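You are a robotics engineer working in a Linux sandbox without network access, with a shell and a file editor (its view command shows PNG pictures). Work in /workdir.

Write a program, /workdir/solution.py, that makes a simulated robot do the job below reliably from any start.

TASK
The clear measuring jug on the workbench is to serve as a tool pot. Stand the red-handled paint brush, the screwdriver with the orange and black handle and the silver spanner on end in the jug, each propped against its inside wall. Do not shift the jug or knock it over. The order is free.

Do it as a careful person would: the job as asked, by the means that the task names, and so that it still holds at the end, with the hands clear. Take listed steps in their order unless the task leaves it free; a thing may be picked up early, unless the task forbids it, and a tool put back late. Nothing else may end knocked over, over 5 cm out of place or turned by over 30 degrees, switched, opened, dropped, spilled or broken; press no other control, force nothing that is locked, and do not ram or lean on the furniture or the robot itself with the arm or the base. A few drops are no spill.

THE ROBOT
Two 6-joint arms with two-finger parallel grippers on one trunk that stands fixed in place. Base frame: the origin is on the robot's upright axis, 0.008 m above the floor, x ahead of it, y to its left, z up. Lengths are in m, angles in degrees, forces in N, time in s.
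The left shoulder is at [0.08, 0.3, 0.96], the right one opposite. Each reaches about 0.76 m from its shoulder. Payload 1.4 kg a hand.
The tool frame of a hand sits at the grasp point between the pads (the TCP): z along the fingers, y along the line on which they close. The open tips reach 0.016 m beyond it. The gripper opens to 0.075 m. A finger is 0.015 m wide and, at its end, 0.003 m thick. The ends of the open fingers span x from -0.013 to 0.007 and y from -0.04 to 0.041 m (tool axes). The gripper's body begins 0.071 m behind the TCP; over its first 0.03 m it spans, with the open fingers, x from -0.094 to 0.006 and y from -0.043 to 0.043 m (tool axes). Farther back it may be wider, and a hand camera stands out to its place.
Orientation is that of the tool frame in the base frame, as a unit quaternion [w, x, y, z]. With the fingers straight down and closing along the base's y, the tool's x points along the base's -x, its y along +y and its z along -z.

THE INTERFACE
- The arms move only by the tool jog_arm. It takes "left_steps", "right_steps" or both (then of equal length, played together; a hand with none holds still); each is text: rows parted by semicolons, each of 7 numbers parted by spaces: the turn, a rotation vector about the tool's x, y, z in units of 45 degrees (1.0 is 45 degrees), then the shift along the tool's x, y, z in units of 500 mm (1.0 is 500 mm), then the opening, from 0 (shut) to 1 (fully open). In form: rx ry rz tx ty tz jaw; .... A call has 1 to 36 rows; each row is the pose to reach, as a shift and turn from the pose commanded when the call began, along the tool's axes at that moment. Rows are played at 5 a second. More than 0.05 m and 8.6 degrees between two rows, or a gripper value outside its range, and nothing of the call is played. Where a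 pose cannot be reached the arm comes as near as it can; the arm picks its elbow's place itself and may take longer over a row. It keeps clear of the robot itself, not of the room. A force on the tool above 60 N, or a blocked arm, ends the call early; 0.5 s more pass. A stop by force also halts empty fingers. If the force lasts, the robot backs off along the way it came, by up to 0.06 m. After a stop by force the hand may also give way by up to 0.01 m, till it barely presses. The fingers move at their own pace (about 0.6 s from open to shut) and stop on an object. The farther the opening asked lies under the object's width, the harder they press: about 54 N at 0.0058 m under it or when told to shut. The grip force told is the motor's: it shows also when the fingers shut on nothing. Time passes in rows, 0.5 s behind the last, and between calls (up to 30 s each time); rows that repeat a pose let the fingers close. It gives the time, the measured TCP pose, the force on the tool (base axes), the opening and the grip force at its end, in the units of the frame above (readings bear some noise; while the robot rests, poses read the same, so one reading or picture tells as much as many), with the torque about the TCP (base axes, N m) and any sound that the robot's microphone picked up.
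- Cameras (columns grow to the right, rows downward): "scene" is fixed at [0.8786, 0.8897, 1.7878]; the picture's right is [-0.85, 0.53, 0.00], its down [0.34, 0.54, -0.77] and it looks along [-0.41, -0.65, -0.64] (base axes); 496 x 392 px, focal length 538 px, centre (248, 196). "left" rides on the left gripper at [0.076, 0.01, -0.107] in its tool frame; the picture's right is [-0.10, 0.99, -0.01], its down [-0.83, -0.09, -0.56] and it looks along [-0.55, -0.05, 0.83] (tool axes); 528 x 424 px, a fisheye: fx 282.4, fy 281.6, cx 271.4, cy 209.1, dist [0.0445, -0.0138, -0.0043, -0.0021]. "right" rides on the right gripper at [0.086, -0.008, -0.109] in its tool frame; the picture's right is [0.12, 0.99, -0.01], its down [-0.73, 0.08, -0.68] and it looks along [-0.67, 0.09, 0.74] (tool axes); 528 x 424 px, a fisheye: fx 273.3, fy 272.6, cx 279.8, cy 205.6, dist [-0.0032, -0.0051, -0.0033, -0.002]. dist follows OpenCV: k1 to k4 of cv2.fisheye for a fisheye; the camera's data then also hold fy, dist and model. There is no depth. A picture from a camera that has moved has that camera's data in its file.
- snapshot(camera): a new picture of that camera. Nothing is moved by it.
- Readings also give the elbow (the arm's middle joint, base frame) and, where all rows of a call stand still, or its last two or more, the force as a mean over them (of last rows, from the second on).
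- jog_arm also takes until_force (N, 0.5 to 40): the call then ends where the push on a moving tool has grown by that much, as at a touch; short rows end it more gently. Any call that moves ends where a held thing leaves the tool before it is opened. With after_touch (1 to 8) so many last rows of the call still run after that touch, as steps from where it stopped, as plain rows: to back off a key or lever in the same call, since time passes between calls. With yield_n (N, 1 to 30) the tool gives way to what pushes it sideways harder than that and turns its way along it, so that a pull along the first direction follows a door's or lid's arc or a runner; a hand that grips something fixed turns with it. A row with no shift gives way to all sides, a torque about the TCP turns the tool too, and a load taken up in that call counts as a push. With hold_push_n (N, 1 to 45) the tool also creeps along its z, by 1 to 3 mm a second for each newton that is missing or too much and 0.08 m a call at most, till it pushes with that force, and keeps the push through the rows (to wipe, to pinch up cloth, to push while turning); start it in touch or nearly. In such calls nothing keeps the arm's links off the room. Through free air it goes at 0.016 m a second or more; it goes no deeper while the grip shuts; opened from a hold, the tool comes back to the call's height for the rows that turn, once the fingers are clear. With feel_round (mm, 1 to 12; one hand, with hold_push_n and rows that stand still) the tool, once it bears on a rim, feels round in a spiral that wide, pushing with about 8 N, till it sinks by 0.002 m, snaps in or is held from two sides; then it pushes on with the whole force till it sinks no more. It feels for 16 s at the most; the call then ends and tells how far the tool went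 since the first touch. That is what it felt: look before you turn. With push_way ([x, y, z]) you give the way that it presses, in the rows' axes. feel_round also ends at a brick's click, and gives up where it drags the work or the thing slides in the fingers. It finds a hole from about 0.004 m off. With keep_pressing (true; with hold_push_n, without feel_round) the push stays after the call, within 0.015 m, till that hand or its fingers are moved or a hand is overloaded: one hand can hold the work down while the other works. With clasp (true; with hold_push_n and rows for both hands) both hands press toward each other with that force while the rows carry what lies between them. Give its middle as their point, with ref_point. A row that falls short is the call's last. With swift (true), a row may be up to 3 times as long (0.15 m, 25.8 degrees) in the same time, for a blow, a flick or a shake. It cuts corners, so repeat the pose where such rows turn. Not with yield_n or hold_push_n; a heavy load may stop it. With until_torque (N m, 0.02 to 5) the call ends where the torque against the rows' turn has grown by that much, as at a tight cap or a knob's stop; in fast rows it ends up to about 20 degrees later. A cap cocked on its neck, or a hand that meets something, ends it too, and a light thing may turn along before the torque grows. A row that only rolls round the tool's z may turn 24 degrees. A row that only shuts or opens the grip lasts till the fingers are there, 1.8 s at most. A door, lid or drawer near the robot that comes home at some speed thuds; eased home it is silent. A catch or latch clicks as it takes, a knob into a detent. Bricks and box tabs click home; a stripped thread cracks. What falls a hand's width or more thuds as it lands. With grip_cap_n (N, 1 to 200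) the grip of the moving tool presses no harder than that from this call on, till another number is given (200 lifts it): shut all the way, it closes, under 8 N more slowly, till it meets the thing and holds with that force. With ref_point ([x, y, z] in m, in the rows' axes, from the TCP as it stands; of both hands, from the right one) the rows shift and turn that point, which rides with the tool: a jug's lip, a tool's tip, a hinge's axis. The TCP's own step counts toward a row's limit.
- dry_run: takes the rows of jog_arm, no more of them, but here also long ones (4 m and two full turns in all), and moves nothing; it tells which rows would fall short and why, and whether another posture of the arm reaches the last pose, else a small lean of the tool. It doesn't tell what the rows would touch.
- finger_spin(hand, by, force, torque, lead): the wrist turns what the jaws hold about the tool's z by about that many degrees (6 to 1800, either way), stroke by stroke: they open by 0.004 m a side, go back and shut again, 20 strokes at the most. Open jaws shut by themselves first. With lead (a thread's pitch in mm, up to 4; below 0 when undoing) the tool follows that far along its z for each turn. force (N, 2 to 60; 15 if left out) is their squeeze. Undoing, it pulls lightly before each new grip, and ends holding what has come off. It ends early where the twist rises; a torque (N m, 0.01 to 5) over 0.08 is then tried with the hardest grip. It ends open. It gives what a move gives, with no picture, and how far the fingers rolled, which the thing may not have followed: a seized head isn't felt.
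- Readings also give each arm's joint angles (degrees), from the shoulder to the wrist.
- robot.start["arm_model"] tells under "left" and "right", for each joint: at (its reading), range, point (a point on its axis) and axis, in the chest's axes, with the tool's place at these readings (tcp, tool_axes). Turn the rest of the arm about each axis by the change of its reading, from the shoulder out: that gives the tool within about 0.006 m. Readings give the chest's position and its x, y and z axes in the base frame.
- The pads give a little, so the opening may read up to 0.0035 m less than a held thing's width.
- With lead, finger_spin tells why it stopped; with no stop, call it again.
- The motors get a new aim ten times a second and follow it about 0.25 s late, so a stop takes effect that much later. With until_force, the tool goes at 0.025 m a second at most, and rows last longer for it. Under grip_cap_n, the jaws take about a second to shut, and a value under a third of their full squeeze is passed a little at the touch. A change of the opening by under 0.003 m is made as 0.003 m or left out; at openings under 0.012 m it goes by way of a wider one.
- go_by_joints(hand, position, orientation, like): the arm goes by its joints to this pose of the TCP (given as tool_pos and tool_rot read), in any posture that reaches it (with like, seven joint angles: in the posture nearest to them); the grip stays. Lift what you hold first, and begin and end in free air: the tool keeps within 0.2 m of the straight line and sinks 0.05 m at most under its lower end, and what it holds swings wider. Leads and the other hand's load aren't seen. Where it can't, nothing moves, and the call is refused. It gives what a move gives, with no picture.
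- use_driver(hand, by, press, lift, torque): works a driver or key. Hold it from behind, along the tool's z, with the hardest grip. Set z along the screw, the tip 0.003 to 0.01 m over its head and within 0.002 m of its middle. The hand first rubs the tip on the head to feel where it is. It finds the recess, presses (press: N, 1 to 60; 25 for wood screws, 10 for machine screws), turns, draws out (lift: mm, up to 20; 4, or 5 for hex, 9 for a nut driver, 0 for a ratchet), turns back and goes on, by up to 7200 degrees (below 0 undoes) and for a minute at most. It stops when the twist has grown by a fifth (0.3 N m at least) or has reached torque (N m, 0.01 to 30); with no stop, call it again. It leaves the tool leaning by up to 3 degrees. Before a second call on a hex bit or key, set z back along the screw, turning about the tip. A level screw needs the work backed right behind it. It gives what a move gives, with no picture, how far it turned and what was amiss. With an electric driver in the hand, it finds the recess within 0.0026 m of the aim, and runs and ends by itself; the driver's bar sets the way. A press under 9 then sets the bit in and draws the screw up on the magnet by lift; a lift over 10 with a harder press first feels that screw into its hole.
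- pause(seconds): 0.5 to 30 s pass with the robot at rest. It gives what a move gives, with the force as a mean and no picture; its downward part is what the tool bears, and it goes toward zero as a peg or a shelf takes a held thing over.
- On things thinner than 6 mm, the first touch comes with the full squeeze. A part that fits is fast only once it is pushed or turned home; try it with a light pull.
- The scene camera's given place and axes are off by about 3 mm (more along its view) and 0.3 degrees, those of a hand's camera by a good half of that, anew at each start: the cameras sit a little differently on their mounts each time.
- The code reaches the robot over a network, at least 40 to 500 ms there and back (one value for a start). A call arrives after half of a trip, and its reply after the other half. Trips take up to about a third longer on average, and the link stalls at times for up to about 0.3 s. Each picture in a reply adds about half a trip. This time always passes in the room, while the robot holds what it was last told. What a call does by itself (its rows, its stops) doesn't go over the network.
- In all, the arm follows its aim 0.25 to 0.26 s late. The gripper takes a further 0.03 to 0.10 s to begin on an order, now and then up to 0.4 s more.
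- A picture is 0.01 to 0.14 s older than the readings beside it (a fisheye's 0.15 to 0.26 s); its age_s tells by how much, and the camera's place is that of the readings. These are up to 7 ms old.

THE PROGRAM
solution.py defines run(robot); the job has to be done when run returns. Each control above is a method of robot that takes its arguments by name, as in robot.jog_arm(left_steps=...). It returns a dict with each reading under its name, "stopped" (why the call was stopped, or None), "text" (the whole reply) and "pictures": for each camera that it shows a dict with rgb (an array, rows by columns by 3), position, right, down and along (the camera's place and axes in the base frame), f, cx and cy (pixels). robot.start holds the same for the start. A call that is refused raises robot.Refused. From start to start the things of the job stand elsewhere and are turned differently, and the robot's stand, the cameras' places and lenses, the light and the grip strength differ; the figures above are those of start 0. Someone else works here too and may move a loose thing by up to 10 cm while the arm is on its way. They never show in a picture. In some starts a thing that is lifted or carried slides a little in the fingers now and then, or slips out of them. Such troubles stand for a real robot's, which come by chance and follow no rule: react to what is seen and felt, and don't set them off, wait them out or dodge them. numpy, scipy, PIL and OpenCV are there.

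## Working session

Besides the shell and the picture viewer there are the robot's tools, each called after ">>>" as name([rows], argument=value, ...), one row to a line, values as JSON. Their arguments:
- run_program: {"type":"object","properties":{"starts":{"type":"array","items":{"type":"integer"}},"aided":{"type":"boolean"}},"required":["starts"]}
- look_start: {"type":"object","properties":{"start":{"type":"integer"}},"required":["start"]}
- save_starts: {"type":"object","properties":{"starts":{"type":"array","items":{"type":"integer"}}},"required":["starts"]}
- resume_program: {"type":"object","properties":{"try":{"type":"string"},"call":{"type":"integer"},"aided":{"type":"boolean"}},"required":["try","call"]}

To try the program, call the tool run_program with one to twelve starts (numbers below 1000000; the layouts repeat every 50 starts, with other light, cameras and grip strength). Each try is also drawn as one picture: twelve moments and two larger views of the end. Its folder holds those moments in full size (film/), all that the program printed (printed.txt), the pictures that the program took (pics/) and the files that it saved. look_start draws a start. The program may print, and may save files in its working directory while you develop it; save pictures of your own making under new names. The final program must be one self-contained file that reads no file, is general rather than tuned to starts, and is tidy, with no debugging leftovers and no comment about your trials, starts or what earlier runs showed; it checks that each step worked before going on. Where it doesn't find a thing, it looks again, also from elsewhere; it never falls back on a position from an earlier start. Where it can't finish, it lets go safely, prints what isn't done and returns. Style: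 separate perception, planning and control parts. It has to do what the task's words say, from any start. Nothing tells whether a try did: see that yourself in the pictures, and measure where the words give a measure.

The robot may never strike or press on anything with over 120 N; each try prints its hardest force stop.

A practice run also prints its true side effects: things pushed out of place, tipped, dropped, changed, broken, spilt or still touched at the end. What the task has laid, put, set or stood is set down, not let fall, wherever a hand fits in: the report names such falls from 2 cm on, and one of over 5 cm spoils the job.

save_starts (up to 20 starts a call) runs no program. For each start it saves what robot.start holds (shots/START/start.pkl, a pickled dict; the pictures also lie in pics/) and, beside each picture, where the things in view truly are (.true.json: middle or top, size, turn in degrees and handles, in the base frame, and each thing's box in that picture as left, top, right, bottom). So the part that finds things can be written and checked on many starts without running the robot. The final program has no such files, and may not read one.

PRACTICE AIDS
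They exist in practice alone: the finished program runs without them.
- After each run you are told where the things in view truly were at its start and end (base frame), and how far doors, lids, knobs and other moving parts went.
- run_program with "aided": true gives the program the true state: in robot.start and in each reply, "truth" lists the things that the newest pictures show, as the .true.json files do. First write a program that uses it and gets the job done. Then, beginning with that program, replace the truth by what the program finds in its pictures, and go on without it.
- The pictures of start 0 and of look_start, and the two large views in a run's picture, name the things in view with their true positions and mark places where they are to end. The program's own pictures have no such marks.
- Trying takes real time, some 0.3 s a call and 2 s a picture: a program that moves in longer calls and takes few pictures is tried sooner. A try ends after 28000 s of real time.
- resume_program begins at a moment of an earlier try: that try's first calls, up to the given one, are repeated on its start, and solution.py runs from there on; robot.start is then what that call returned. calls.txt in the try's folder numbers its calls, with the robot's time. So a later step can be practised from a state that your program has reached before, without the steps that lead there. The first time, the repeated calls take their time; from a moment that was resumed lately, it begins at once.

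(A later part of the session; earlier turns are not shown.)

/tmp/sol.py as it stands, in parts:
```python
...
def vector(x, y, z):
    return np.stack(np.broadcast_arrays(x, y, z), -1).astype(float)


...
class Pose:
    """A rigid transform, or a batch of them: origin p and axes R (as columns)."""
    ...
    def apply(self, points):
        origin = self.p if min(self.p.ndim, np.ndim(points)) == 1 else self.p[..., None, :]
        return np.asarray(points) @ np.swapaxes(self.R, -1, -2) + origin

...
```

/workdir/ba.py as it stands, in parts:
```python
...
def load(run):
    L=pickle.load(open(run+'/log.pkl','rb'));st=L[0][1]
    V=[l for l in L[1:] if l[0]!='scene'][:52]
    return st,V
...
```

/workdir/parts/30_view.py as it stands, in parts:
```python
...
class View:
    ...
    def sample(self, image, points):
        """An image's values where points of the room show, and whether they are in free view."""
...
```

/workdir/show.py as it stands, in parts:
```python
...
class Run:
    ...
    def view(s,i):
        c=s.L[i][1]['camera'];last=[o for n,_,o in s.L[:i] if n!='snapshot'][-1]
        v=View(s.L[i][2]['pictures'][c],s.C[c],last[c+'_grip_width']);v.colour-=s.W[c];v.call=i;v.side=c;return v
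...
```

```bash
cd /workdir && sed -n '25,200p' runs/008_start4/notes.txt | cut -c1-190; python show.py 008_start4 'range(36,75)'
```

```text
[31] route [0. 0. 0. 0. 0. 0. 0. 0. 0. 0. 0. 0.] (array([0.0421]), array([0.0014]))
[32] right 19 [ 0.3633 -0.2933  0.9358] lag [-0.8  0.6  2.3] F [1.9, 0.1, 0.4] w 0.0602 
[33] find screwdriver [ 0.3841 -0.2236 73.9036] [0.64, 0.2, 0.04, 0.04, 0.64]
[34] right 8 [ 0.3635 -0.2936  0.892 ] lag [ 0.2 -0.5 -1.9] F [3.5, -1.8, 0.6] w 0.0602 
[35] right 2 [ 0.3631 -0.2942  0.8857] lag [ 0.9 -0.2 -2.3] F [-0.6, 0.9, 0.7] w 0.0602 
[36] right 1 [ 0.3643 -0.2945  0.8837] lag [-0.3  0.1 -3.3] F [0.4, 0.2, 2.0] w 0.0602 
[37] right 1 [ 0.365  -0.2947  0.8823] lag [-1.   0.3 -4.9] F [-0.3, -0.3, 3.2] w 0.0602 
[38] right 1 [ 0.365  -0.2948  0.8823] lag [-1.   0.4 -7.9] F [-0.6, 0.2, 5.0] w 0.0598 
[39] right 1 [ 0.365  -0.2945  0.8824] lag [-1.   0.1 -4. ] F [-1.1, -0.5, 2.7] w 0.0598 
[39] touch [7.6 5.6 4.2 4.2] off [ 0.9  1.3 -4.2]
[40] right 3 [ 0.3669 -0.2952  0.8824] lag [-2.9  0.8 -4. ] F [-2.6, 0.9, 1.7] w 0.0326 
[41] right 10 [ 0.3644 -0.2953  0.9341] lag [2.7 0.  8.4] F [-0.5, 0.3, -2.7] w 0.0326 
[42] jug [(array([ 0.458, -0.023]), 0.84), (array([0.401, 0.042]), 0.23), (array([ 0.512, -0.085]), 0.33), (array([0.566, 0.062]), 0.28)]
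[42] jug moved [ 1.4 -0.5  0. ] 0.8387938279371995
[42] stand screwdriver [  -0.005    0.       0.001    0.009   -0.001   -0.001    0.027 -141.983] [0. 0. 0. 0. 0. 0. 0. 0. 0. 0.]
[42] route [-9. -5. -9. -5. -0.  3. -2.  2. -1. -1. -3.  3.] (array([0.0462]), array([0.011]))
[43] right 33 [ 0.4514 -0.0178  1.2027] lag [4.5 3.6 8.6] F [-2.1, -2.2, -0.7] w 0.0323 
[45] held screwdriver [ 2.3488 -1.4367  4.0899 -4.4485 -0.7393] 0.54
[45] stand screwdriver [  -0.006    0.       0.003    0.008    0.003    0.002   -0.068 -141.   ] [0. 0. 0. 0. 0. 0. 0. 0. 0. 0.]
[45] route [-8. -1. -3. -2.  2. -2.  1.  0. -1. -1.  0.  0.] (array([0.0521]), array([0.0096]))
[46] right 9 [ 0.4547 -0.018   1.2075] lag [0.5 2.1 7.3] F [-2.8, -2.1, -5.0] w 0.0323 
[48] held screwdriver [-1.5265 -0.1677  0.1566  0.1199 -0.251 ] 0.53
[49] right 2 [ 0.4545 -0.0179  1.2076] lag [0.2 1.8 5.8] F [0.5, 0.5, 1.6] w 0.0323 
[50] right 2 [ 0.455  -0.0162  1.208 ] lag [-0.3  1.6 10.3] F [2.1, 1.1, 1.1] w 0.0323 
[51] right 2 [ 0.4547 -0.0154  1.2084] lag [-0.4  0.8 14.4] F [1.1, 0.3, -0.7] w 0.0323 
[52] right 2 [ 0.4557 -0.0152  1.2099] lag [-1.6 -0.  17.1] F [0.6, -0.1, -3.0] w 0.0323 
[53] right 2 [ 0.4553 -0.0156  1.2115] lag [-2.2 -0.3 18.3] F [-0.7, 0.4, -3.4] w 0.0323 
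[54] right 13 [ 0.4565 -0.0136  1.1282] lag [ 1.5  0.7 13. ] F [3.2, 2.2, 1.3] w 0.0323 
[55] right 3 [ 0.4581 -0.0125  1.1367] lag [ 0.8  0.  15.7] F [1.6, 2.0, 1.1] w 0.0323 
[56] right 2 [ 0.4582 -0.0131  1.1374] lag [ 0.4  0.2 18.8] F [0.0, 0.8, -1.5] w 0.0323 
[57] right 2 [ 0.4582 -0.0131  1.141 ] lag [ 0.1  0.4 18.5] F [1.2, 0.9, -3.3] w 0.0323 
[59] held screwdriver [ 4.4821 -0.0087  0.6727  0.8165  0.0853] 0.45
[60] right 12 [ 0.4552 -0.0145  1.0707] lag [3.1 1.8 2.9] F [-0.5, 0.5, 1.2] w 0.0323 
[61] right 2 [ 0.4569 -0.0129  1.0714] lag [3.8 1.8 4.6] F [0.1, 0.3, 1.0] w 0.0323 
[63] held screwdriver [ 0.3858  0.1086  0.39    3.0536 -0.1061] 0.27
[64] right 10 [ 0.4913 -0.0269  1.045 ] lag [4.4 2.1 7.8] F [-4.7, -2.0, -2.6] w 0.0323 
[65] right 2 [ 0.4948 -0.0257  1.0491] lag [4.4 2.8 8.6] F [-3.3, -1.7, -2.9] w 0.0323 
[66] right 2 [ 0.4949 -0.0243  1.0495] lag [4.9 2.3 9.7] F [-3.1, -2.0, -2.1] w 0.0323 
[67] right 1 [ 0.4964 -0.0236  1.0516] lag [3.4 1.6 4.6] F [0.4, 0.5, 0.5] w 0.0323 
[68] right 1 [ 0.4964 -0.0236  1.0502] lag [3.4 1.6 3. ] F [2.4, 0.8, 2.4] w 0.0323 
[69] right 1 [ 0.4959 -0.0239  1.0476] lag [3.9 1.9 2.6] F [0.0, 0.1, 0.5] w 0.0323 
[70] right 1 [ 0.4963 -0.0239  1.0454] lag [3.5 1.9 1.8] F [1.7, -0.1, 2.3] w 0.0323 
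[71] right 1 [ 0.4976 -0.0235  1.0455] lag [ 2.3  1.5 -1.4] F [1.8, 1.0, 1.5] w 0.0323 
[72] right 1 [ 0.4982 -0.023   1.0454] lag [ 1.7  1.  -4.3] F [1.3, 0.8, 2.8] w 0.0323 
[73] right 1 [ 0.4984 -0.0231  1.0454] lag [ 1.5  1.1 -0.3] F [-4.3, -1.4, -2.0] w 0.0323 
[73] touch [4.7 6.8 5.4 2.8 0.6 0.8 0.7] off [-2.  -0.2  2.5]
[74] right 3 [ 0.4984 -0.0235  1.0456] lag [ 1.5  1.5 -0.5] F [-2.0, -0.4, -0.5] w 0.0524 
[75] right 12 [ 0.4554 -0.0671  1.0945] lag [-3.7 -0.9 -0.7] F [3.0, 2.1, 1.3] w 0.0524 
[76] route [0. 0. 0. 0. 0. 0. 0. 0. 0. 0. 0. 0.] (array([0.0652]), array([0.]))
[77] right 16 [ 0.3181 -0.1707  1.0982] lag [-1.   0.5 -3. ] F [0.7, 0.9, 1.3] w 0.0037 
[78] standing screwdriver [ 0.005  0.001  0.042  0.002 12.108  0.   ] [0.23, 0.23]
[78] plan right Take 0.0
[78] route [0. 0. 0. 0. 0. 0. 0. 0. 0. 0. 0. 0.] (array([0.0285]), array([0.0081]))
[79] right 14 [ 0.4834 -0.2424  0.9389] lag [ 1.5 -0.2 -0.8] F [-7.3, -2.6, -2.2] w 0.0568 
[80] find paint brush [  0.473   -0.3203 260.4526] [0.14, 0.21, 0.71, 0.15, 0.71]
[81] right 7 [ 0.4872 -0.241   0.8972] lag [-1.3 -1.4 -7.2] F [0.5, 0.7, 1.7] w 0.0568 
[82] right 3 [ 0.4857 -0.242   0.8842] lag [-1.  -1.6 -5.4] F [0.5, -0.2, 1.1] w 0.0568 
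[83] right 1 [ 0.486  -0.2419  0.8833] lag [-1.3 -1.7 -7.5] F [1.7, 0.2, 3.1] w 0.0568 
[84] right 1 [ 0.4862 -0.2418  0.8831] lag [ -1.5  -1.7 -10.3] F [7.4, 3.5, 6.3] w 0.0568 
[85] right 1 [ 0.4862 -0.2416  0.8832] lag [ -1.5  -1.9 -13.4] F [8.8, 3.9, 6.8] w 0.0568 
[86] right 1 [ 0.4861 -0.242   0.8833] lag [-1.4 -1.5 -9.5] F [3.6, 1.5, 4.8] w 0.0568 
[86] touch [6.2 5.3 5.1 5.2] off [ 0.6  0.  -5.3]
[87] right 3 [ 0.4824 -0.2424  0.8829] lag [ 2.4 -1.2 -9.1] F [-2.0, 0.2, 2.4] w 0.0303 
[88] right 10 [ 0.4816 -0.2426  0.9333] lag [0.9 0.4 9.6] F [2.6, 1.1, -1.6] w 0.0303 
[89] jug [(array([ 0.458, -0.021]), 0.85), (array([ 0.483, -0.11 ]), 0.39), (array([ 0.434, -0.14 ]), 0.29), (array([ 0.537, -0.022]), 0.24)]
[89] jug moved [0.8 1.1 0. ] 0.8534165406838442
[89] stand paint brush [  -0.012   -0.006   -0.01    -0.012   -0.038    0.034 -127.232 -128.125] [0.   0.   0.06 0.   0.   0.07 0.02 0.01 0.   0.  ]
[89] route [ -5. -10.  -3.  -1.   2.   1.  -2.  -1.   9.  -4.  -0.  -2.] (array([0.0369]), array([0.0139]))
[90] right 25 [ 0.4343 -0.0342  1.216 ] lag [-1.3  0.7  7.9] F [3.3, 1.3, 3.7] w 0.0303 
[92] held paint brush [ 0.7248 -1.4472  5.193   0.3605 -2.0441] 0.25
[93] right 3 [ 0.4297 -0.0357  1.2164] lag [-0.9 -0.9  9.2] F [3.2, 2.3, 4.0] w 0.0303 
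[94] right 3 [ 0.4292 -0.0356  1.2228] lag [-1.4 -1.7 10.7] F [2.3, 2.1, 1.1] w 0.0303 
[95] right 2 [ 0.4281 -0.0368  1.2272] lag [-0.8 -1.4  8.8] F [2.3, 1.7, 3.6] w 0.0303 
[96] right 12 [ 0.4351 -0.0445  1.1464] lag [-0.2  0.6  7.4] F [4.8, 3.8, 3.1] w 0.0303 
[97] right 2 [ 0.4345 -0.0435  1.1499] lag [-0.1  0.1 10.2] F [1.2, 1.0, 0.1] w 0.0303 
[98] right 2 [ 0.4345 -0.0436  1.1518] lag [ 0.1 -0.2 11.6] F [0.4, 0.7, -0.7] w 0.0303 
[100] held paint brush [11.2692  0.0087  1.3777  1.7401  0.4117] 0.31
[101] right 10 [ 0.437  -0.0475  1.0917] lag [1.3 0.9 1.2] F [1.7, 0.2, 2.5] w 0.0303 
[103] held paint brush [29.5364 -0.3608  3.596  -1.1005  0.0262] 0.22
[104] right 8 [ 0.4187 -0.0785  1.0928] lag [-1.6 -1.   7. ] F [3.1, 0.9, 0.7] w 0.0303 
[105] right 2 [ 0.4166 -0.08    1.0966] lag [-1.  -0.4  7.4] F [2.8, 2.1, 0.9] w 0.0303 
[106] right 1 [ 0.4166 -0.0799  1.0968] lag [-1.  -0.4  4.3] F [2.0, 1.1, 0.7] w 0.0303 
[107] right 1 [ 0.4161 -0.0798  1.0949] lag [-0.5 -0.5  3.2] F [0.8, 0.7, 1.0] w 0.0303 
[108] right 1 [ 0.4155 -0.0801  1.0935] lag [ 0.1 -0.2  1.6] F [0.3, 0.6, 2.0] w 0.0303 
[109] right 1 [ 0.4153 -0.0798  1.0897] lag [ 0.4 -0.5  2.4] F [-3.6, 0.2, 1.0] w 0.0303 
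[110] right 1 [ 0.4153 -0.0802  1.0877] lag [ 0.4 -0.1  1.4] F [0.9, 1.8, 2.8] w 0.0303 
[111] right 1 [ 0.4147 -0.0804  1.0841] lag [1.  0.1 2. ] F [0.9, 0.6, 2.3] w 0.0303 
[112] right 1 [ 0.4154 -0.0803  1.0806] lag [0.4 0.  2.5] F [1.8, 1.3, 3.2] w 0.0303 
[112] touch [  4.8   5.    3.1   1.7  -2.1  -4.1  -7.7 -11.2] off [11.2  0.1 -1.9]
[113] right 3 [ 0.4156 -0.0804  1.0832] lag [ 0.2  0.1 -0.1] F [-0.7, 0.3, 1.0] w 0.0503 
[114] right 11 [ 0.3753 -0.1349  1.1043] lag [-3.  -0.5 -2.1] F [1.6, 1.2, 0.6] w 0.0503 
[115] route [0. 0. 0. 0. 0. 0. 0. 0. 0. 0. 0. 0.] (array([0.0708]), array([0.]))
[116] right 15 [ 0.3181 -0.1699  1.0916] lag [-0.9 -0.3  3.6] F [1.6, -0.4, -2.3] w 0.0027 
[117] standing screwdriver [ 0.01  -0.004  0.041  0.002  9.207 -0.001] [0.22, 0.22]
[117] standing paint brush [  0.009  -0.012  -0.037  -0.038 234.644  -0.003] [0.22, 0.17]
[117] plan left Take 0.0
[117] route [0. 0. 0. 0. 0. 0. 0. 0. 0. 0. 0. 0.] (array([0.0557]), array([0.]))
[118] left 36 [0.4284 0.2922 0.938 ] lag [2.  0.7 0.4] F [0.1, -1.2, -1.7] w 0.0493 
[119] left 1 [0.4285 0.2921 0.9379] lag [1.9 0.8 0.5] F [-3.4, -1.6, -1.1] w 0.0493 
[120] find spanner [  0.4777   0.217  -58.9671] [0.48, 0.43, 0.17, 0.19, 0.53, 0.38, 0.16, 0.28, 0.53]
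[121] left 8 [0.4377 0.2861 0.8948] lag [-0.6 -1.6 -4.5] F [-0.8, 0.0, 2.8] w 0.0493 
[122] left 3 [0.4371 0.2847 0.8851] lag [-0.7 -1.6 -3.6] F [-1.0, 0.4, 1.5] w 0.0493 
[123] left 1 [0.4372 0.2851 0.8823] lag [-0.8 -2.  -3.8] F [-0.2, -0.1, 1.8] w 0.0493 
[124] left 1 [0.4374 0.2853 0.8811] lag [-1.  -2.2 -5.6] F [0.9, 1.4, 3.0] w 0.0493 
[125] left 1 [0.4375 0.285  0.881 ] lag [-1.1 -1.9 -8.5] F [3.2, 3.2, 4.6] w 0.0496 
[126] left 1 [0.4374 0.2851 0.8812] lag [-1.  -2.  -4.7] F [1.6, 0.9, 3.9] w 0.0493 
[126] touch [6.7 3.9 2.7 2.6] off [ 0.4 -0.5 -2.8]
[127] left 3 [0.4375 0.2847 0.881 ] lag [-1.1 -1.6 -4.5] F [-0.4, 1.2, 2.3] w 0.018 
[128] left 10 [0.4335 0.285  0.9306] lag [ 3.9 -0.4 10.5] F [0.1, 0.7, -3.2] w 0.018 
[129] jug [(array([ 0.459, -0.018]), 0.75), (array([0.327, 0.084]), 0.29), (array([0.509, 0.04 ]), 0.29), (array([ 0.439, -0.093]), 0.25)]
[129] jug moved [2.2 4.4 0. ] 0.7505578750219101
[129] stand spanner [-0.003  0.019 -0.008  0.023 -0.067  0.023 99.15  96.937] [0.   0.   0.03 0.   0.01 0.12 0.   0.05 0.   0.  ]
[129] route [ -8.  -5.  -9. -13.   3.   2.   1.   1.   2.  -1.  -5.   5.] (array([0.0369]), array([0.0703]))
[130] left 36 [0.4841 0.1048 1.2179] lag [ 0.2 -3.2  4.6] F [-4.3, 1.3, -4.4] w 0.018 
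[131] left 7 [0.4346 0.0193 1.1963] lag [-1.  -1.2  4.4] F [-3.2, 1.4, -4.9] w 0.018 
[133] held spanner [-9.0058  0.6065  2.9838 -0.9032 -0.0347] 0.27
[134] left 3 [0.4349 0.0213 1.1897] lag [-1.9  1.7  2.8] F [1.4, -1.0, 1.8] w 0.018 
[135] left 2 [0.4347 0.0221 1.1872] lag [-3.5  2.4  7.8] F [4.4, -1.9, 2.2] w 0.018 
[136] left 2 [0.4334 0.0233 1.1892] lag [-3.9  1.9 10.4] F [3.4, -1.1, 1.3] w 0.018 
[137] left 2 [0.4327 0.0234 1.1908] lag [-3.7  1.5 11.8] F [1.3, -1.8, -0.7] w 0.018 
[138] left 12 [0.4389 0.0211 1.1131] lag [0.2 0.6 7.6] F [4.4, -1.6, 1.4] w 0.018 
[139] left 2 [0.4397 0.0214 1.1152] lag [-0.6  0.8 12.1] F [1.8, -1.6, -1.4] w 0.018 
[140] left 2 [0.4406 0.021  1.1207] lag [-2.1  1.4 11.3] F [1.8, -1.0, 0.0] w 0.018 
[142] held spanner [-0.8887  0.9366  0.8776  7.1999  0.7564] 0.09
[142] SETBACK spanner it does not show in the hand
[143] left 3 [0.4398 0.0211 1.1233] lag [-1.2  1.2  8.7] F [3.6, -1.5, 1.1] w 0.05 
[143] route [0. 0. 0. 0. 0. 0. 0. 0. 0. 0. 0. 0.] (array([0.0691]), array([0.]))
[144] left 13 [0.3226 0.1258 1.0977] lag [-1.7  1.6 -1.7] F [1.6, -1.3, 1.3] w 0.0024 
[146] standing screwdriver [ 0.011 -0.004  0.042  0.003  7.599 -0.001] [0.22, 0.22]
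[146] standing paint brush [   0.008   -0.011   -0.037   -0.041 -123.538   -0.001] [0.18, 0.19]
[146] standing spanner [ -0.01    0.01   -0.047   0.012 148.404  -0.   ] [0.08]
[146] route [0. 0. 0. 0. 0. 0. 0. 0. 0. 0. 0. 0.] (array([0.1092]), array([0.0002]))
[147] left 21 [0.3398 0.298  1.0599] lag [0.3 1.9 0.1] F [-2.9, -0.1, -3.7] w 0.0024 
[148] route [0. 0. 0. 0. 0. 0. 0. 0. 0. 0. 0. 0.] (array([0.0939]), array([0.]))
[149] left 11 [0.4484 0.2182 1.0875] lag [ 2.8 -1.6  2.5] F [-6.9, 0.7, -5.8] w 0.0024 
[150] route [0. 0. 0. 0. 0. 0. 0. 0. 0. 0. 0. 0.] (array([0.1656]), array([0.]))
[151] left 11 [0.5188 0.298  1.0605] lag [ 1.3  1.8 -0.6] F [-3.0, -0.6, -2.3] w 0.0024 
[152] route [0. 0. 0. 0. 0. 0. 0. 0. 0. 0. 0. 0.] (array([0.1256]), array([0.]))
[153] left 11 [0.4278 0.3492 1.067 ] lag [-1.3  2.   3. ] F [3.9, 0.5, 3.0] w 0.0024 
[154] route [0. 0. 0. 0. 0. 0. 0. 0. 0. 0. 0. 0.] (array([0.1332]), array([0.]))
[155] left 7 [0.5513 0.2303 1.11  ] lag [ 3.9 -0.1 -0. ] F [-7.4, 3.5, -6.9] w 0.0024 
[156] route [0. 0. 0. 0. 0. 0. 0. 0. 0. 0. 0. 0.] (array([0.1663]), array([0.]))
[157] left 10 [0.4722 0.2106 1.0975] lag [-1.4  1.9  2.6] F [7.2, 1.1, 4.5] w 0.0024 
[158] route [0. 0. 0. 0. 0. 0. 0. 0. 0. 0. 0. 0.] (array([0.1035]), array([0.]))
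[159] left 8 [0.3867 0.1474 1.0813] lag [-0.4  0.3 -1.4] F [0.1, 1.4, -0.5] w 0.0024 
[160] route [0. 0. 0. 0. 0. 0. 0. 0. 0. 0. 0. 0.] (array([0.1137]), array([0.]))
[161] left 18 [0.3228 0.1285 1.0972] lag [-2.  -1.1 -1.1] F [1.1, -0.1, 2.7] w 0.0024 
[162] route [0. 0. 0. 0. 0. 0. 0. 0. 0. 0. 0. 0.] (array([0.0938]), array([0.0011]))
[163] right 21 [ 0.3406 -0.299   1.0587] lag [-0.5 -0.9  1.2] F [-3.2, 1.2, -2.2] w 0.0027 
[164] route [0. 0. 0. 0. 0. 0. 0. 0. 0. 0. 0. 0.] (array([0.0848]), array([0.]))
[165] right 11 [ 0.4478 -0.2175  1.0885] lag [3.5 0.6 1.5] F [-3.0, -0.3, -3.1] w 0.0027 
[166] route [0. 0. 0. 0. 0. 0. 0. 0. 0. 0. 0. 0.] (array([0.1191]), array([0.]))
[167] right 11 [ 0.5175 -0.299   1.0614] lag [ 2.6 -1.  -1.4] F [-2.2, 0.9, -2.6] w 0.0027 
[168] route [0. 0. 0. 0. 0. 0. 0. 0. 0. 0. 0. 0.] (array([0.1126]), array([0.]))
[169] right 11 [ 0.4305 -0.3504  1.0691] lag [-4.  -1.   0.8] F [6.2, 0.3, 5.4] w 0.0027 
[170] route [0. 0. 0. 0. 0. 0. 0. 0. 0. 0. 0. 0.] (array([0.1123]), array([0.]))
[171] right 7 [ 0.5528 -0.2322  1.1089] lag [2.4 1.9 1.1] F [-3.2, -1.2, -1.7] w 0.0027 
[172] route [0. 0. 0. 0. 0. 0. 0. 0. 0. 0. 0. 0.] (array([0.1108]), array([0.]))
[173] right 10 [ 0.4726 -0.2134  1.0972] lag [-1.8  0.8  2.9] F [5.5, -0.5, 3.4] w 0.0027 
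[174] route [0. 0. 0. 0. 0. 0. 0. 0. 0. 0. 0. 0.] (array([0.0573]), array([0.]))
[175] right 8 [ 0.3871 -0.1491  1.0816] lag [-0.8  1.3 -1.6] F [1.3, -0.1, 1.1] w 0.0027 
[176] route [0. 0. 0. 0. 0. 0. 0. 0. 0. 0. 0. 0.] (array([0.06]), array([0.]))
[177] right 18 [ 0.3178 -0.1718  1.0954] lag [-0.6  1.6 -0.2] F [0.3, 0.8, 1.4] w 0.0027 
[178] find spanner [  0.7106  -0.2603 139.5055] [-0.05, -0.03, 0.12, -0.09, -0.05, -0.03, 0.06, -0.08]
[178] SETBACK spanner it was not found
[180] standing screwdriver [ 0.01  -0.007  0.041 -0.     5.424 -0.001] [0.22, 0.22]
[180] standing paint brush [   0.007   -0.014   -0.038   -0.045 -124.234   -0.001] [0.12, 0.19]
[180] standing spanner [ -0.009   0.007  -0.048   0.007 142.666   0.   ] [0.07]
[180] route [0. 0. 0. 0. 0. 0. 0. 0. 0. 0. 0. 0.] (array([0.109]), array([0.0002]))
[181] left 21 [0.3399 0.2987 1.0591] lag [0.2 1.2 0.9] F [-4.0, -1.3, -3.2] w 0.0024 
[182] route [0. 0. 0. 0. 0. 0. 0. 0. 0. 0. 0. 0.] (array([0.0972]), array([0.]))
[183] left 11 [0.4486 0.2197 1.089 ] lag [ 2.6 -3.1  1. ] F [-7.1, 0.8, -6.1] w 0.0024 
[184] route [0. 0. 0. 0. 0. 0. 0. 0. 0. 0. 0. 0.] (array([0.1655]), array([0.]))
[185] left 11 [0.5178 0.2967 1.0603] lag [ 2.3  3.1 -0.3] F [-5.6, -0.8, -4.0] w 0.0024 
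[186] route [0. 0. 0. 0. 0. 0. 0. 0. 0. 0. 0. 0.] (array([0.1256]), array([0.]))
[187] left 11 [0.4312 0.3495 1.0676] lag [-4.7  1.8  2.3] F [4.3, -1.6, 2.6] w 0.0024 
```

View /workdir/pics/a.png

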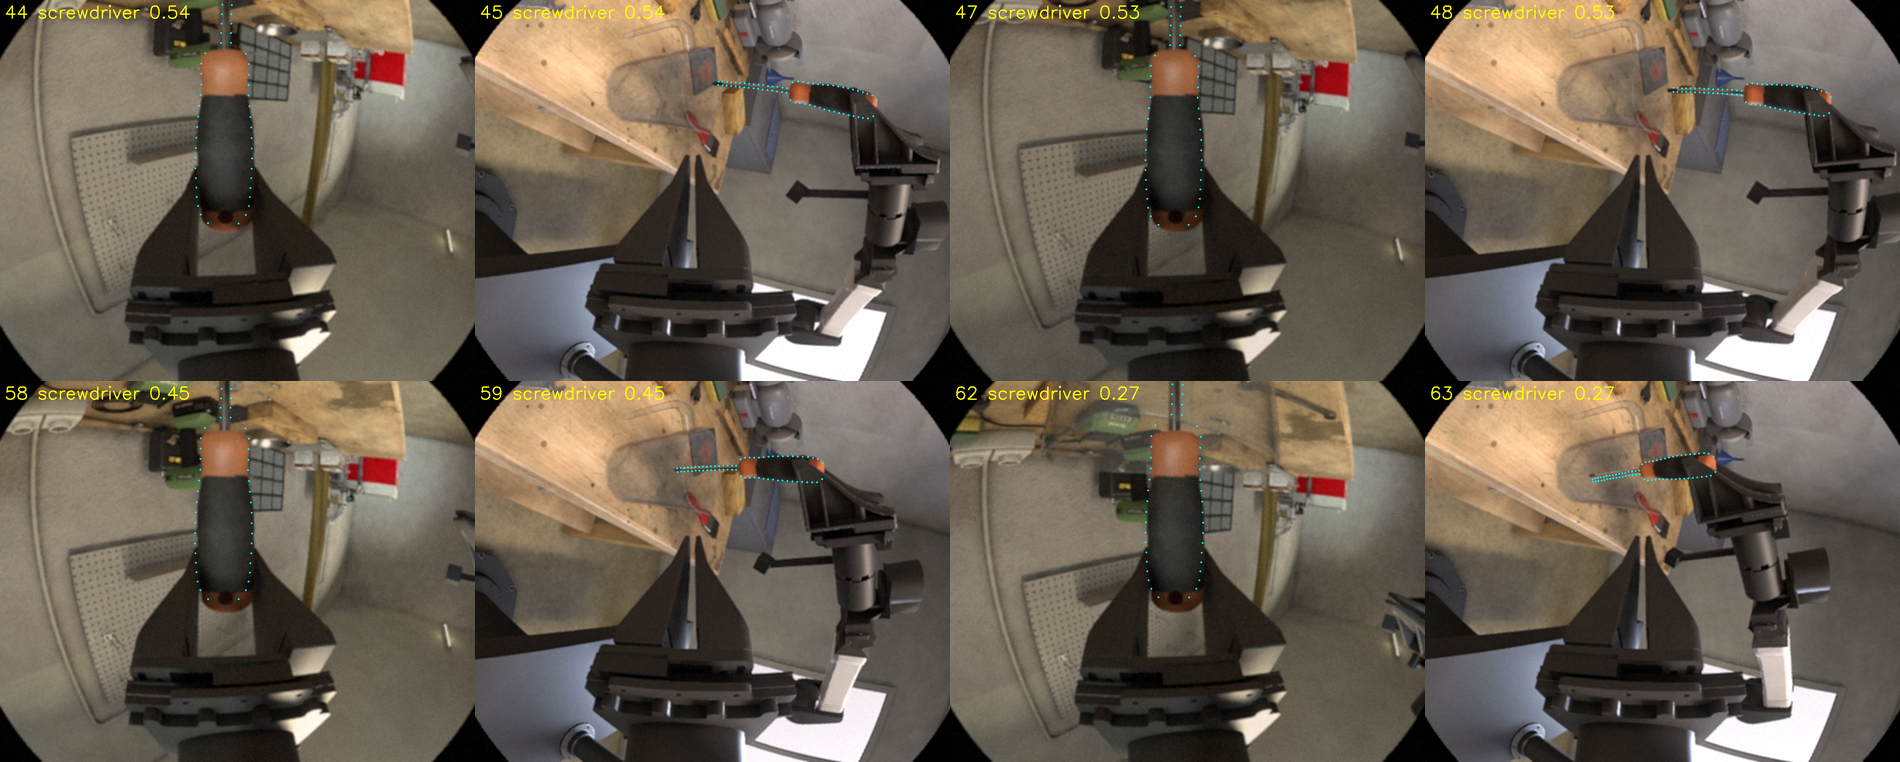

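```bash
cd /workdir && python show.py 008_start4 '[92,100,103,133,142,146]'
```

```text
(no output)
```

View /workdir/pics/a.png

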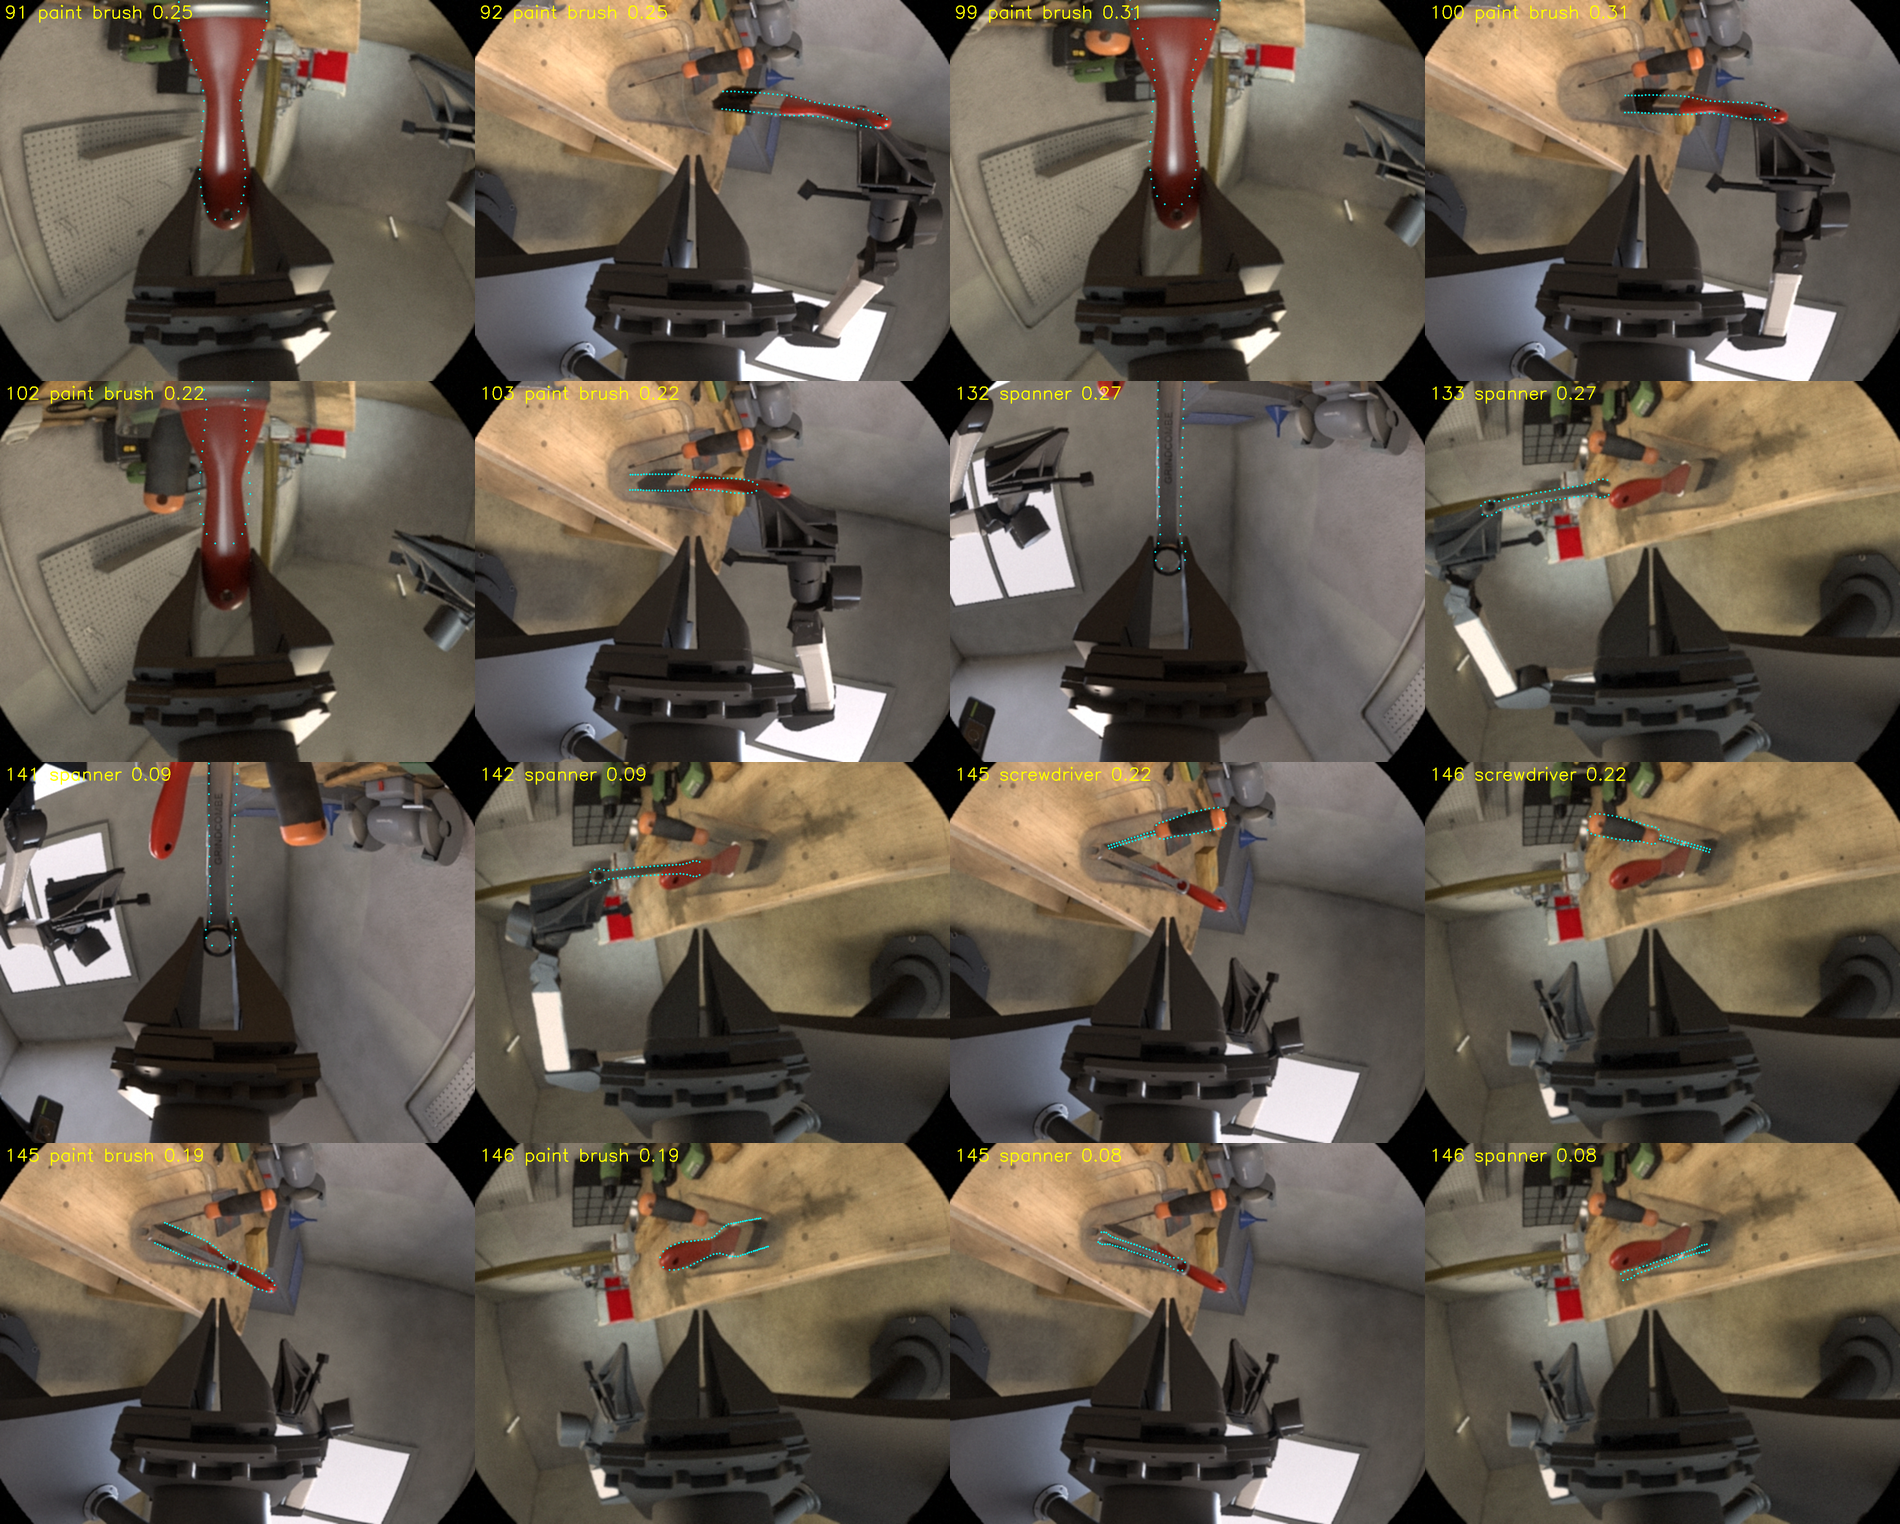

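```bash
cd /workdir && grep -n "spanner\|plan" runs/008_start9/notes.txt | cut -c1-170 | head -40; python - <<'E'
import pickle
L=pickle.load(open('/workdir/runs/008_start4/log.pkl','rb'))
for t in L[92][2]['truth']:
    if t['name'] in('paint brush','measuring jug'): print(t)
print(L[90][2].keys())
print(L[90][2]['text'])
E
```

```text
20:[30] find spanner [ 0.4835  0.2332 13.5076] [0.51, 0.02, 0.02, -0.05, 0.46, 0.03, 0.01, -0.04]
22:[30] plan right Take 0.01
70:[73] plan right Take 0.0
124:[121] plan left Take 16.66
125:[121] plan right Take 12.61
126:[121] plan left Shift 0.0
129:[123] find spanner [ 0.4891  0.2345 13.4627] [0.6, -0.02, 0.0, 0.0, 0.5, -0.02, 0.0, 0.0, 0.6]
157:[147] plan left Take 0.0
160:[149] find spanner [  0.4998   0.2096 271.2745] [0.52, 0.63, 0.09, 0.08, 0.46, 0.5, 0.1, 0.09, 0.6]
165:[153] find spanner [  0.4971   0.2258 -89.2097] [0.58, 0.27, 0.0, 0.2, 0.52, 0.24, 0.0, 0.18, 0.59]
166:[153] plan left Take 0.0
169:[155] find spanner [  0.5003   0.2108 271.0696] [0.5, 0.63, 0.09, 0.09, 0.44, 0.5, 0.1, 0.09, 0.6]
174:[159] find spanner [  0.4975   0.2255 -89.2196] [0.55, 0.28, 0.18, 0.19, 0.52, 0.25, 0.2, 0.21, 0.59]
175:[159] plan left Take 0.0
178:[161] find spanner [  0.5002   0.2095 271.2673] [0.49, 0.63, 0.1, 0.1, 0.45, 0.5, 0.09, 0.09, 0.6]
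183:[165] find spanner [  0.4974   0.2256 -89.2101] [0.57, 0.3, 0.0, 0.17, 0.52, 0.27, 0.0, 0.17, 0.59]
184:[165] plan left Take 0.0
187:[167] find spanner [  0.5002   0.2103 271.2477] [0.5, 0.63, 0.1, 0.09, 0.48, 0.49, 0.1, 0.09, 0.61]
192:[171] find spanner [  0.4975   0.226  -89.1898] [0.58, 0.26, 0.18, 0.2, 0.5, 0.25, 0.2, 0.21, 0.58]
193:[171] plan left Take 0.0
196:[173] find spanner [  0.5004   0.21   271.2537] [0.51, 0.62, 0.1, 0.09, 0.49, 0.49, 0.1, 0.09, 0.6]
201:[177] find spanner [  0.4972   0.2254 -89.2199] [0.57, 0.26, 0.0, 0.19, 0.52, 0.24, 0.0, 0.2, 0.59]
202:[177] plan left Take 0.0
205:[179] find spanner [  0.5003   0.21   271.2023] [0.51, 0.63, 0.11, 0.08, 0.47, 0.49, 0.1, 0.1, 0.61]
210:[183] find spanner [  0.4974   0.2264 -89.0258] [0.59, 0.29, 0.0, 0.0, 0.5, 0.25, 0.0, 0.0, 0.59]
211:[183] SETBACK spanner it could not be taken up
216:[186] plan left Take 0.0
219:[188] find spanner [  0.5003   0.2101 271.2507] [0.51, 0.63, 0.1, 0.09, 0.47, 0.49, 0.1, 0.08, 0.6]
224:[192] find spanner [  0.4975   0.2262 -89.0542] [0.59, 0.27, 0.0, 0.19, 0.5, 0.24, 0.0, 0.19, 0.59]
225:[192] plan left Take 0.0
228:[194] find spanner [  0.4999   0.2099 271.3224] [0.63, 0.56, 0.1, 0.08, 0.49, 0.53, 0.1, 0.09, 0.61]
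233:[198] find spanner [  0.4959   0.2265 -89.0245] [0.44, 0.29, 0.0, 0.0, 0.4, 0.25, 0.0, 0.0, 0.46]
234:[198] plan left Take 0.0
237:[200] find spanner [  0.5003   0.209  271.1809] [0.52, 0.63, 0.1, 0.07, 0.44, 0.49, 0.09, 0.08, 0.6]
242:[204] find spanner [  0.4972   0.2256 -89.257 ] [0.57, 0.27, 0.0, 0.2, 0.51, 0.25, 0.0, 0.18, 0.58]
243:[204] plan left Take 0.0
246:[206] find spanner [  0.5003   0.2095 271.2159] [0.5, 0.62, 0.09, 0.1, 0.47, 0.49, 0.1, 0.09, 0.6]
251:[210] find spanner [  0.4982   0.2271 -89.2071] [0.57, 0.26, 0.0, 0.18, 0.51, 0.25, 0.0, 0.2, 0.57]
252:[210] plan left Take 0.0
255:[212] find spanner [  0.4994   0.2076 271.1886] [0.5, 0.62, 0.1, 0.09, 0.42, 0.5, 0.09, 0.08, 0.59]
{'name': 'paint brush', 'centre': [0.445, -0.033, 1.133], 'size': [0.22, 0.051, 0.017], 'yaw': -50.0, 'tilt': 89, 'foot_top_z': [1.021, 1.246], 'handles': [[0.441, -0.027, 1.197]]}
{'name': 'measuring jug', 'centre': [0.467, -0.014, 0.936], 'size': [0.173, 0.12, 0.145], 'yaw': 49.0, 'tilt': 0, 'foot_top_z': [0.864, 1.009], 'handles': [[0.52, 0.046, 0.944]]}
dict_keys(['stopped', 'text', 'time', 'left_tool_pos', 'left_tool_rot', 'left_ft_force', 'left_moment', 'left_grip_width', 'left_grip_force', 'left_joint angles', 'left_elbow', 'right_tool_pos', 'right_tool_rot', 'right_ft_force', 'right_moment', 'right_grip_width', 'right_grip_force', 'right_joint angles', 'right_elbow', "right joints allow a turn about the tool's z of", 'chest position', 'chest axes', 'truth', 'pictures'])
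time: 167.5
left_tool_pos: [0.3212, 0.1212, 1.1021]
left_tool_rot: [0.503, 0.787, 0.266, 0.238]
left_ft_force: [1.1, -0.9, 3.2]
left_moment: [0.02, 0.05, 0.02]
left_grip_width: 0.0037
left_grip_force: 0.0
left_joint angles: [38.5, -43.6, 0.0, 138.8, 17.3, 82.9, -99.5]
left_elbow: [-0.0669, 0.401, 1.151]
right_tool_pos: [0.4364, -0.0344, 1.2147]
right_tool_rot: [0.56, -0.344, 0.707, 0.26]
right_ft_force: [3.3, 1.3, 3.7]
right_moment: [-0.06, 0.06, 0.01]
right_grip_width: 0.0303
right_grip_force: 53.9
right_joint angles: [28.0, -2.0, 0.0, 84.4, 22.5, 68.0, -6.8]
right_elbow: [0.0701, -0.2949, 1.2241]
right joints allow a turn about the tool's z of: [120.0, -110.0]
chest position: [0.0001, -0.0001, 0.96]
chest axes: [[1.0, 0.0, 0.0], [0.0, 1.0, 0.0], [0.0, 0.0, 1.0]]
```

```bash
cd /workdir && python show.py 008_start9 '[123,149,153]'
```

```text
(no output)
```

View /workdir/pics/a.png

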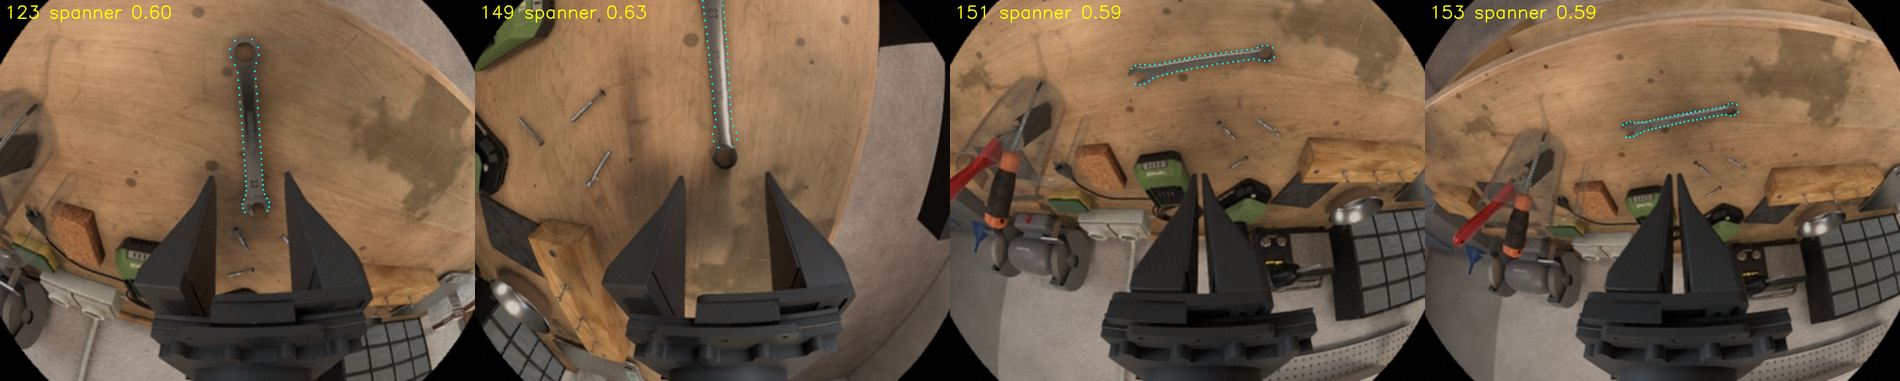

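```bash
cd /workdir && cat > rect.py <<'E'
from show import *
ims=[]
def rect(R,call,name,z,pose=None):
    k=[k for k in R.K if k[1]=='fit' and call in k[6] and k[2]==name and len(k[6])<5][0]
    v=R.view(call);P=Pose(k[3],k[4]);v.free[:]=1
    x,y=np.meshgrid(np.arange(-120,120,.125),np.arange(-30,30,.125))
    im=v.sample(v.rgb.astype(np.float32),P.apply(vector(x,y,z).reshape(-1,3)*.001).reshape(*x.shape,3))[0]
    im=np.clip(255*(im/255)**.7,0,255).astype(np.uint8).copy()
    for a in range(-110,120,10):
        cv2.putText(im,str(a),((a+120)*8-10,15),0,.5,(255,255,0),1)
        for b in range(-20,30,10): cv2.circle(im,((a+120)*8,(b+30)*8),2,(0,255,255),-1)
    ims.append(im)
R=Run('runs/008_start9');rect(R,123,'spanner',2)
R=Run('runs/008_start4');rect(R,132,'spanner',2)
rect(R,33,'screwdriver',0);rect(R,80,'paint brush',2)
from PIL import Image
Image.fromarray(np.vstack([i[60:420] if k else i[:420] for k,i in enumerate(ims)])).save('pics/a.png')
E
python rect.py
```

```text
(no output)
```

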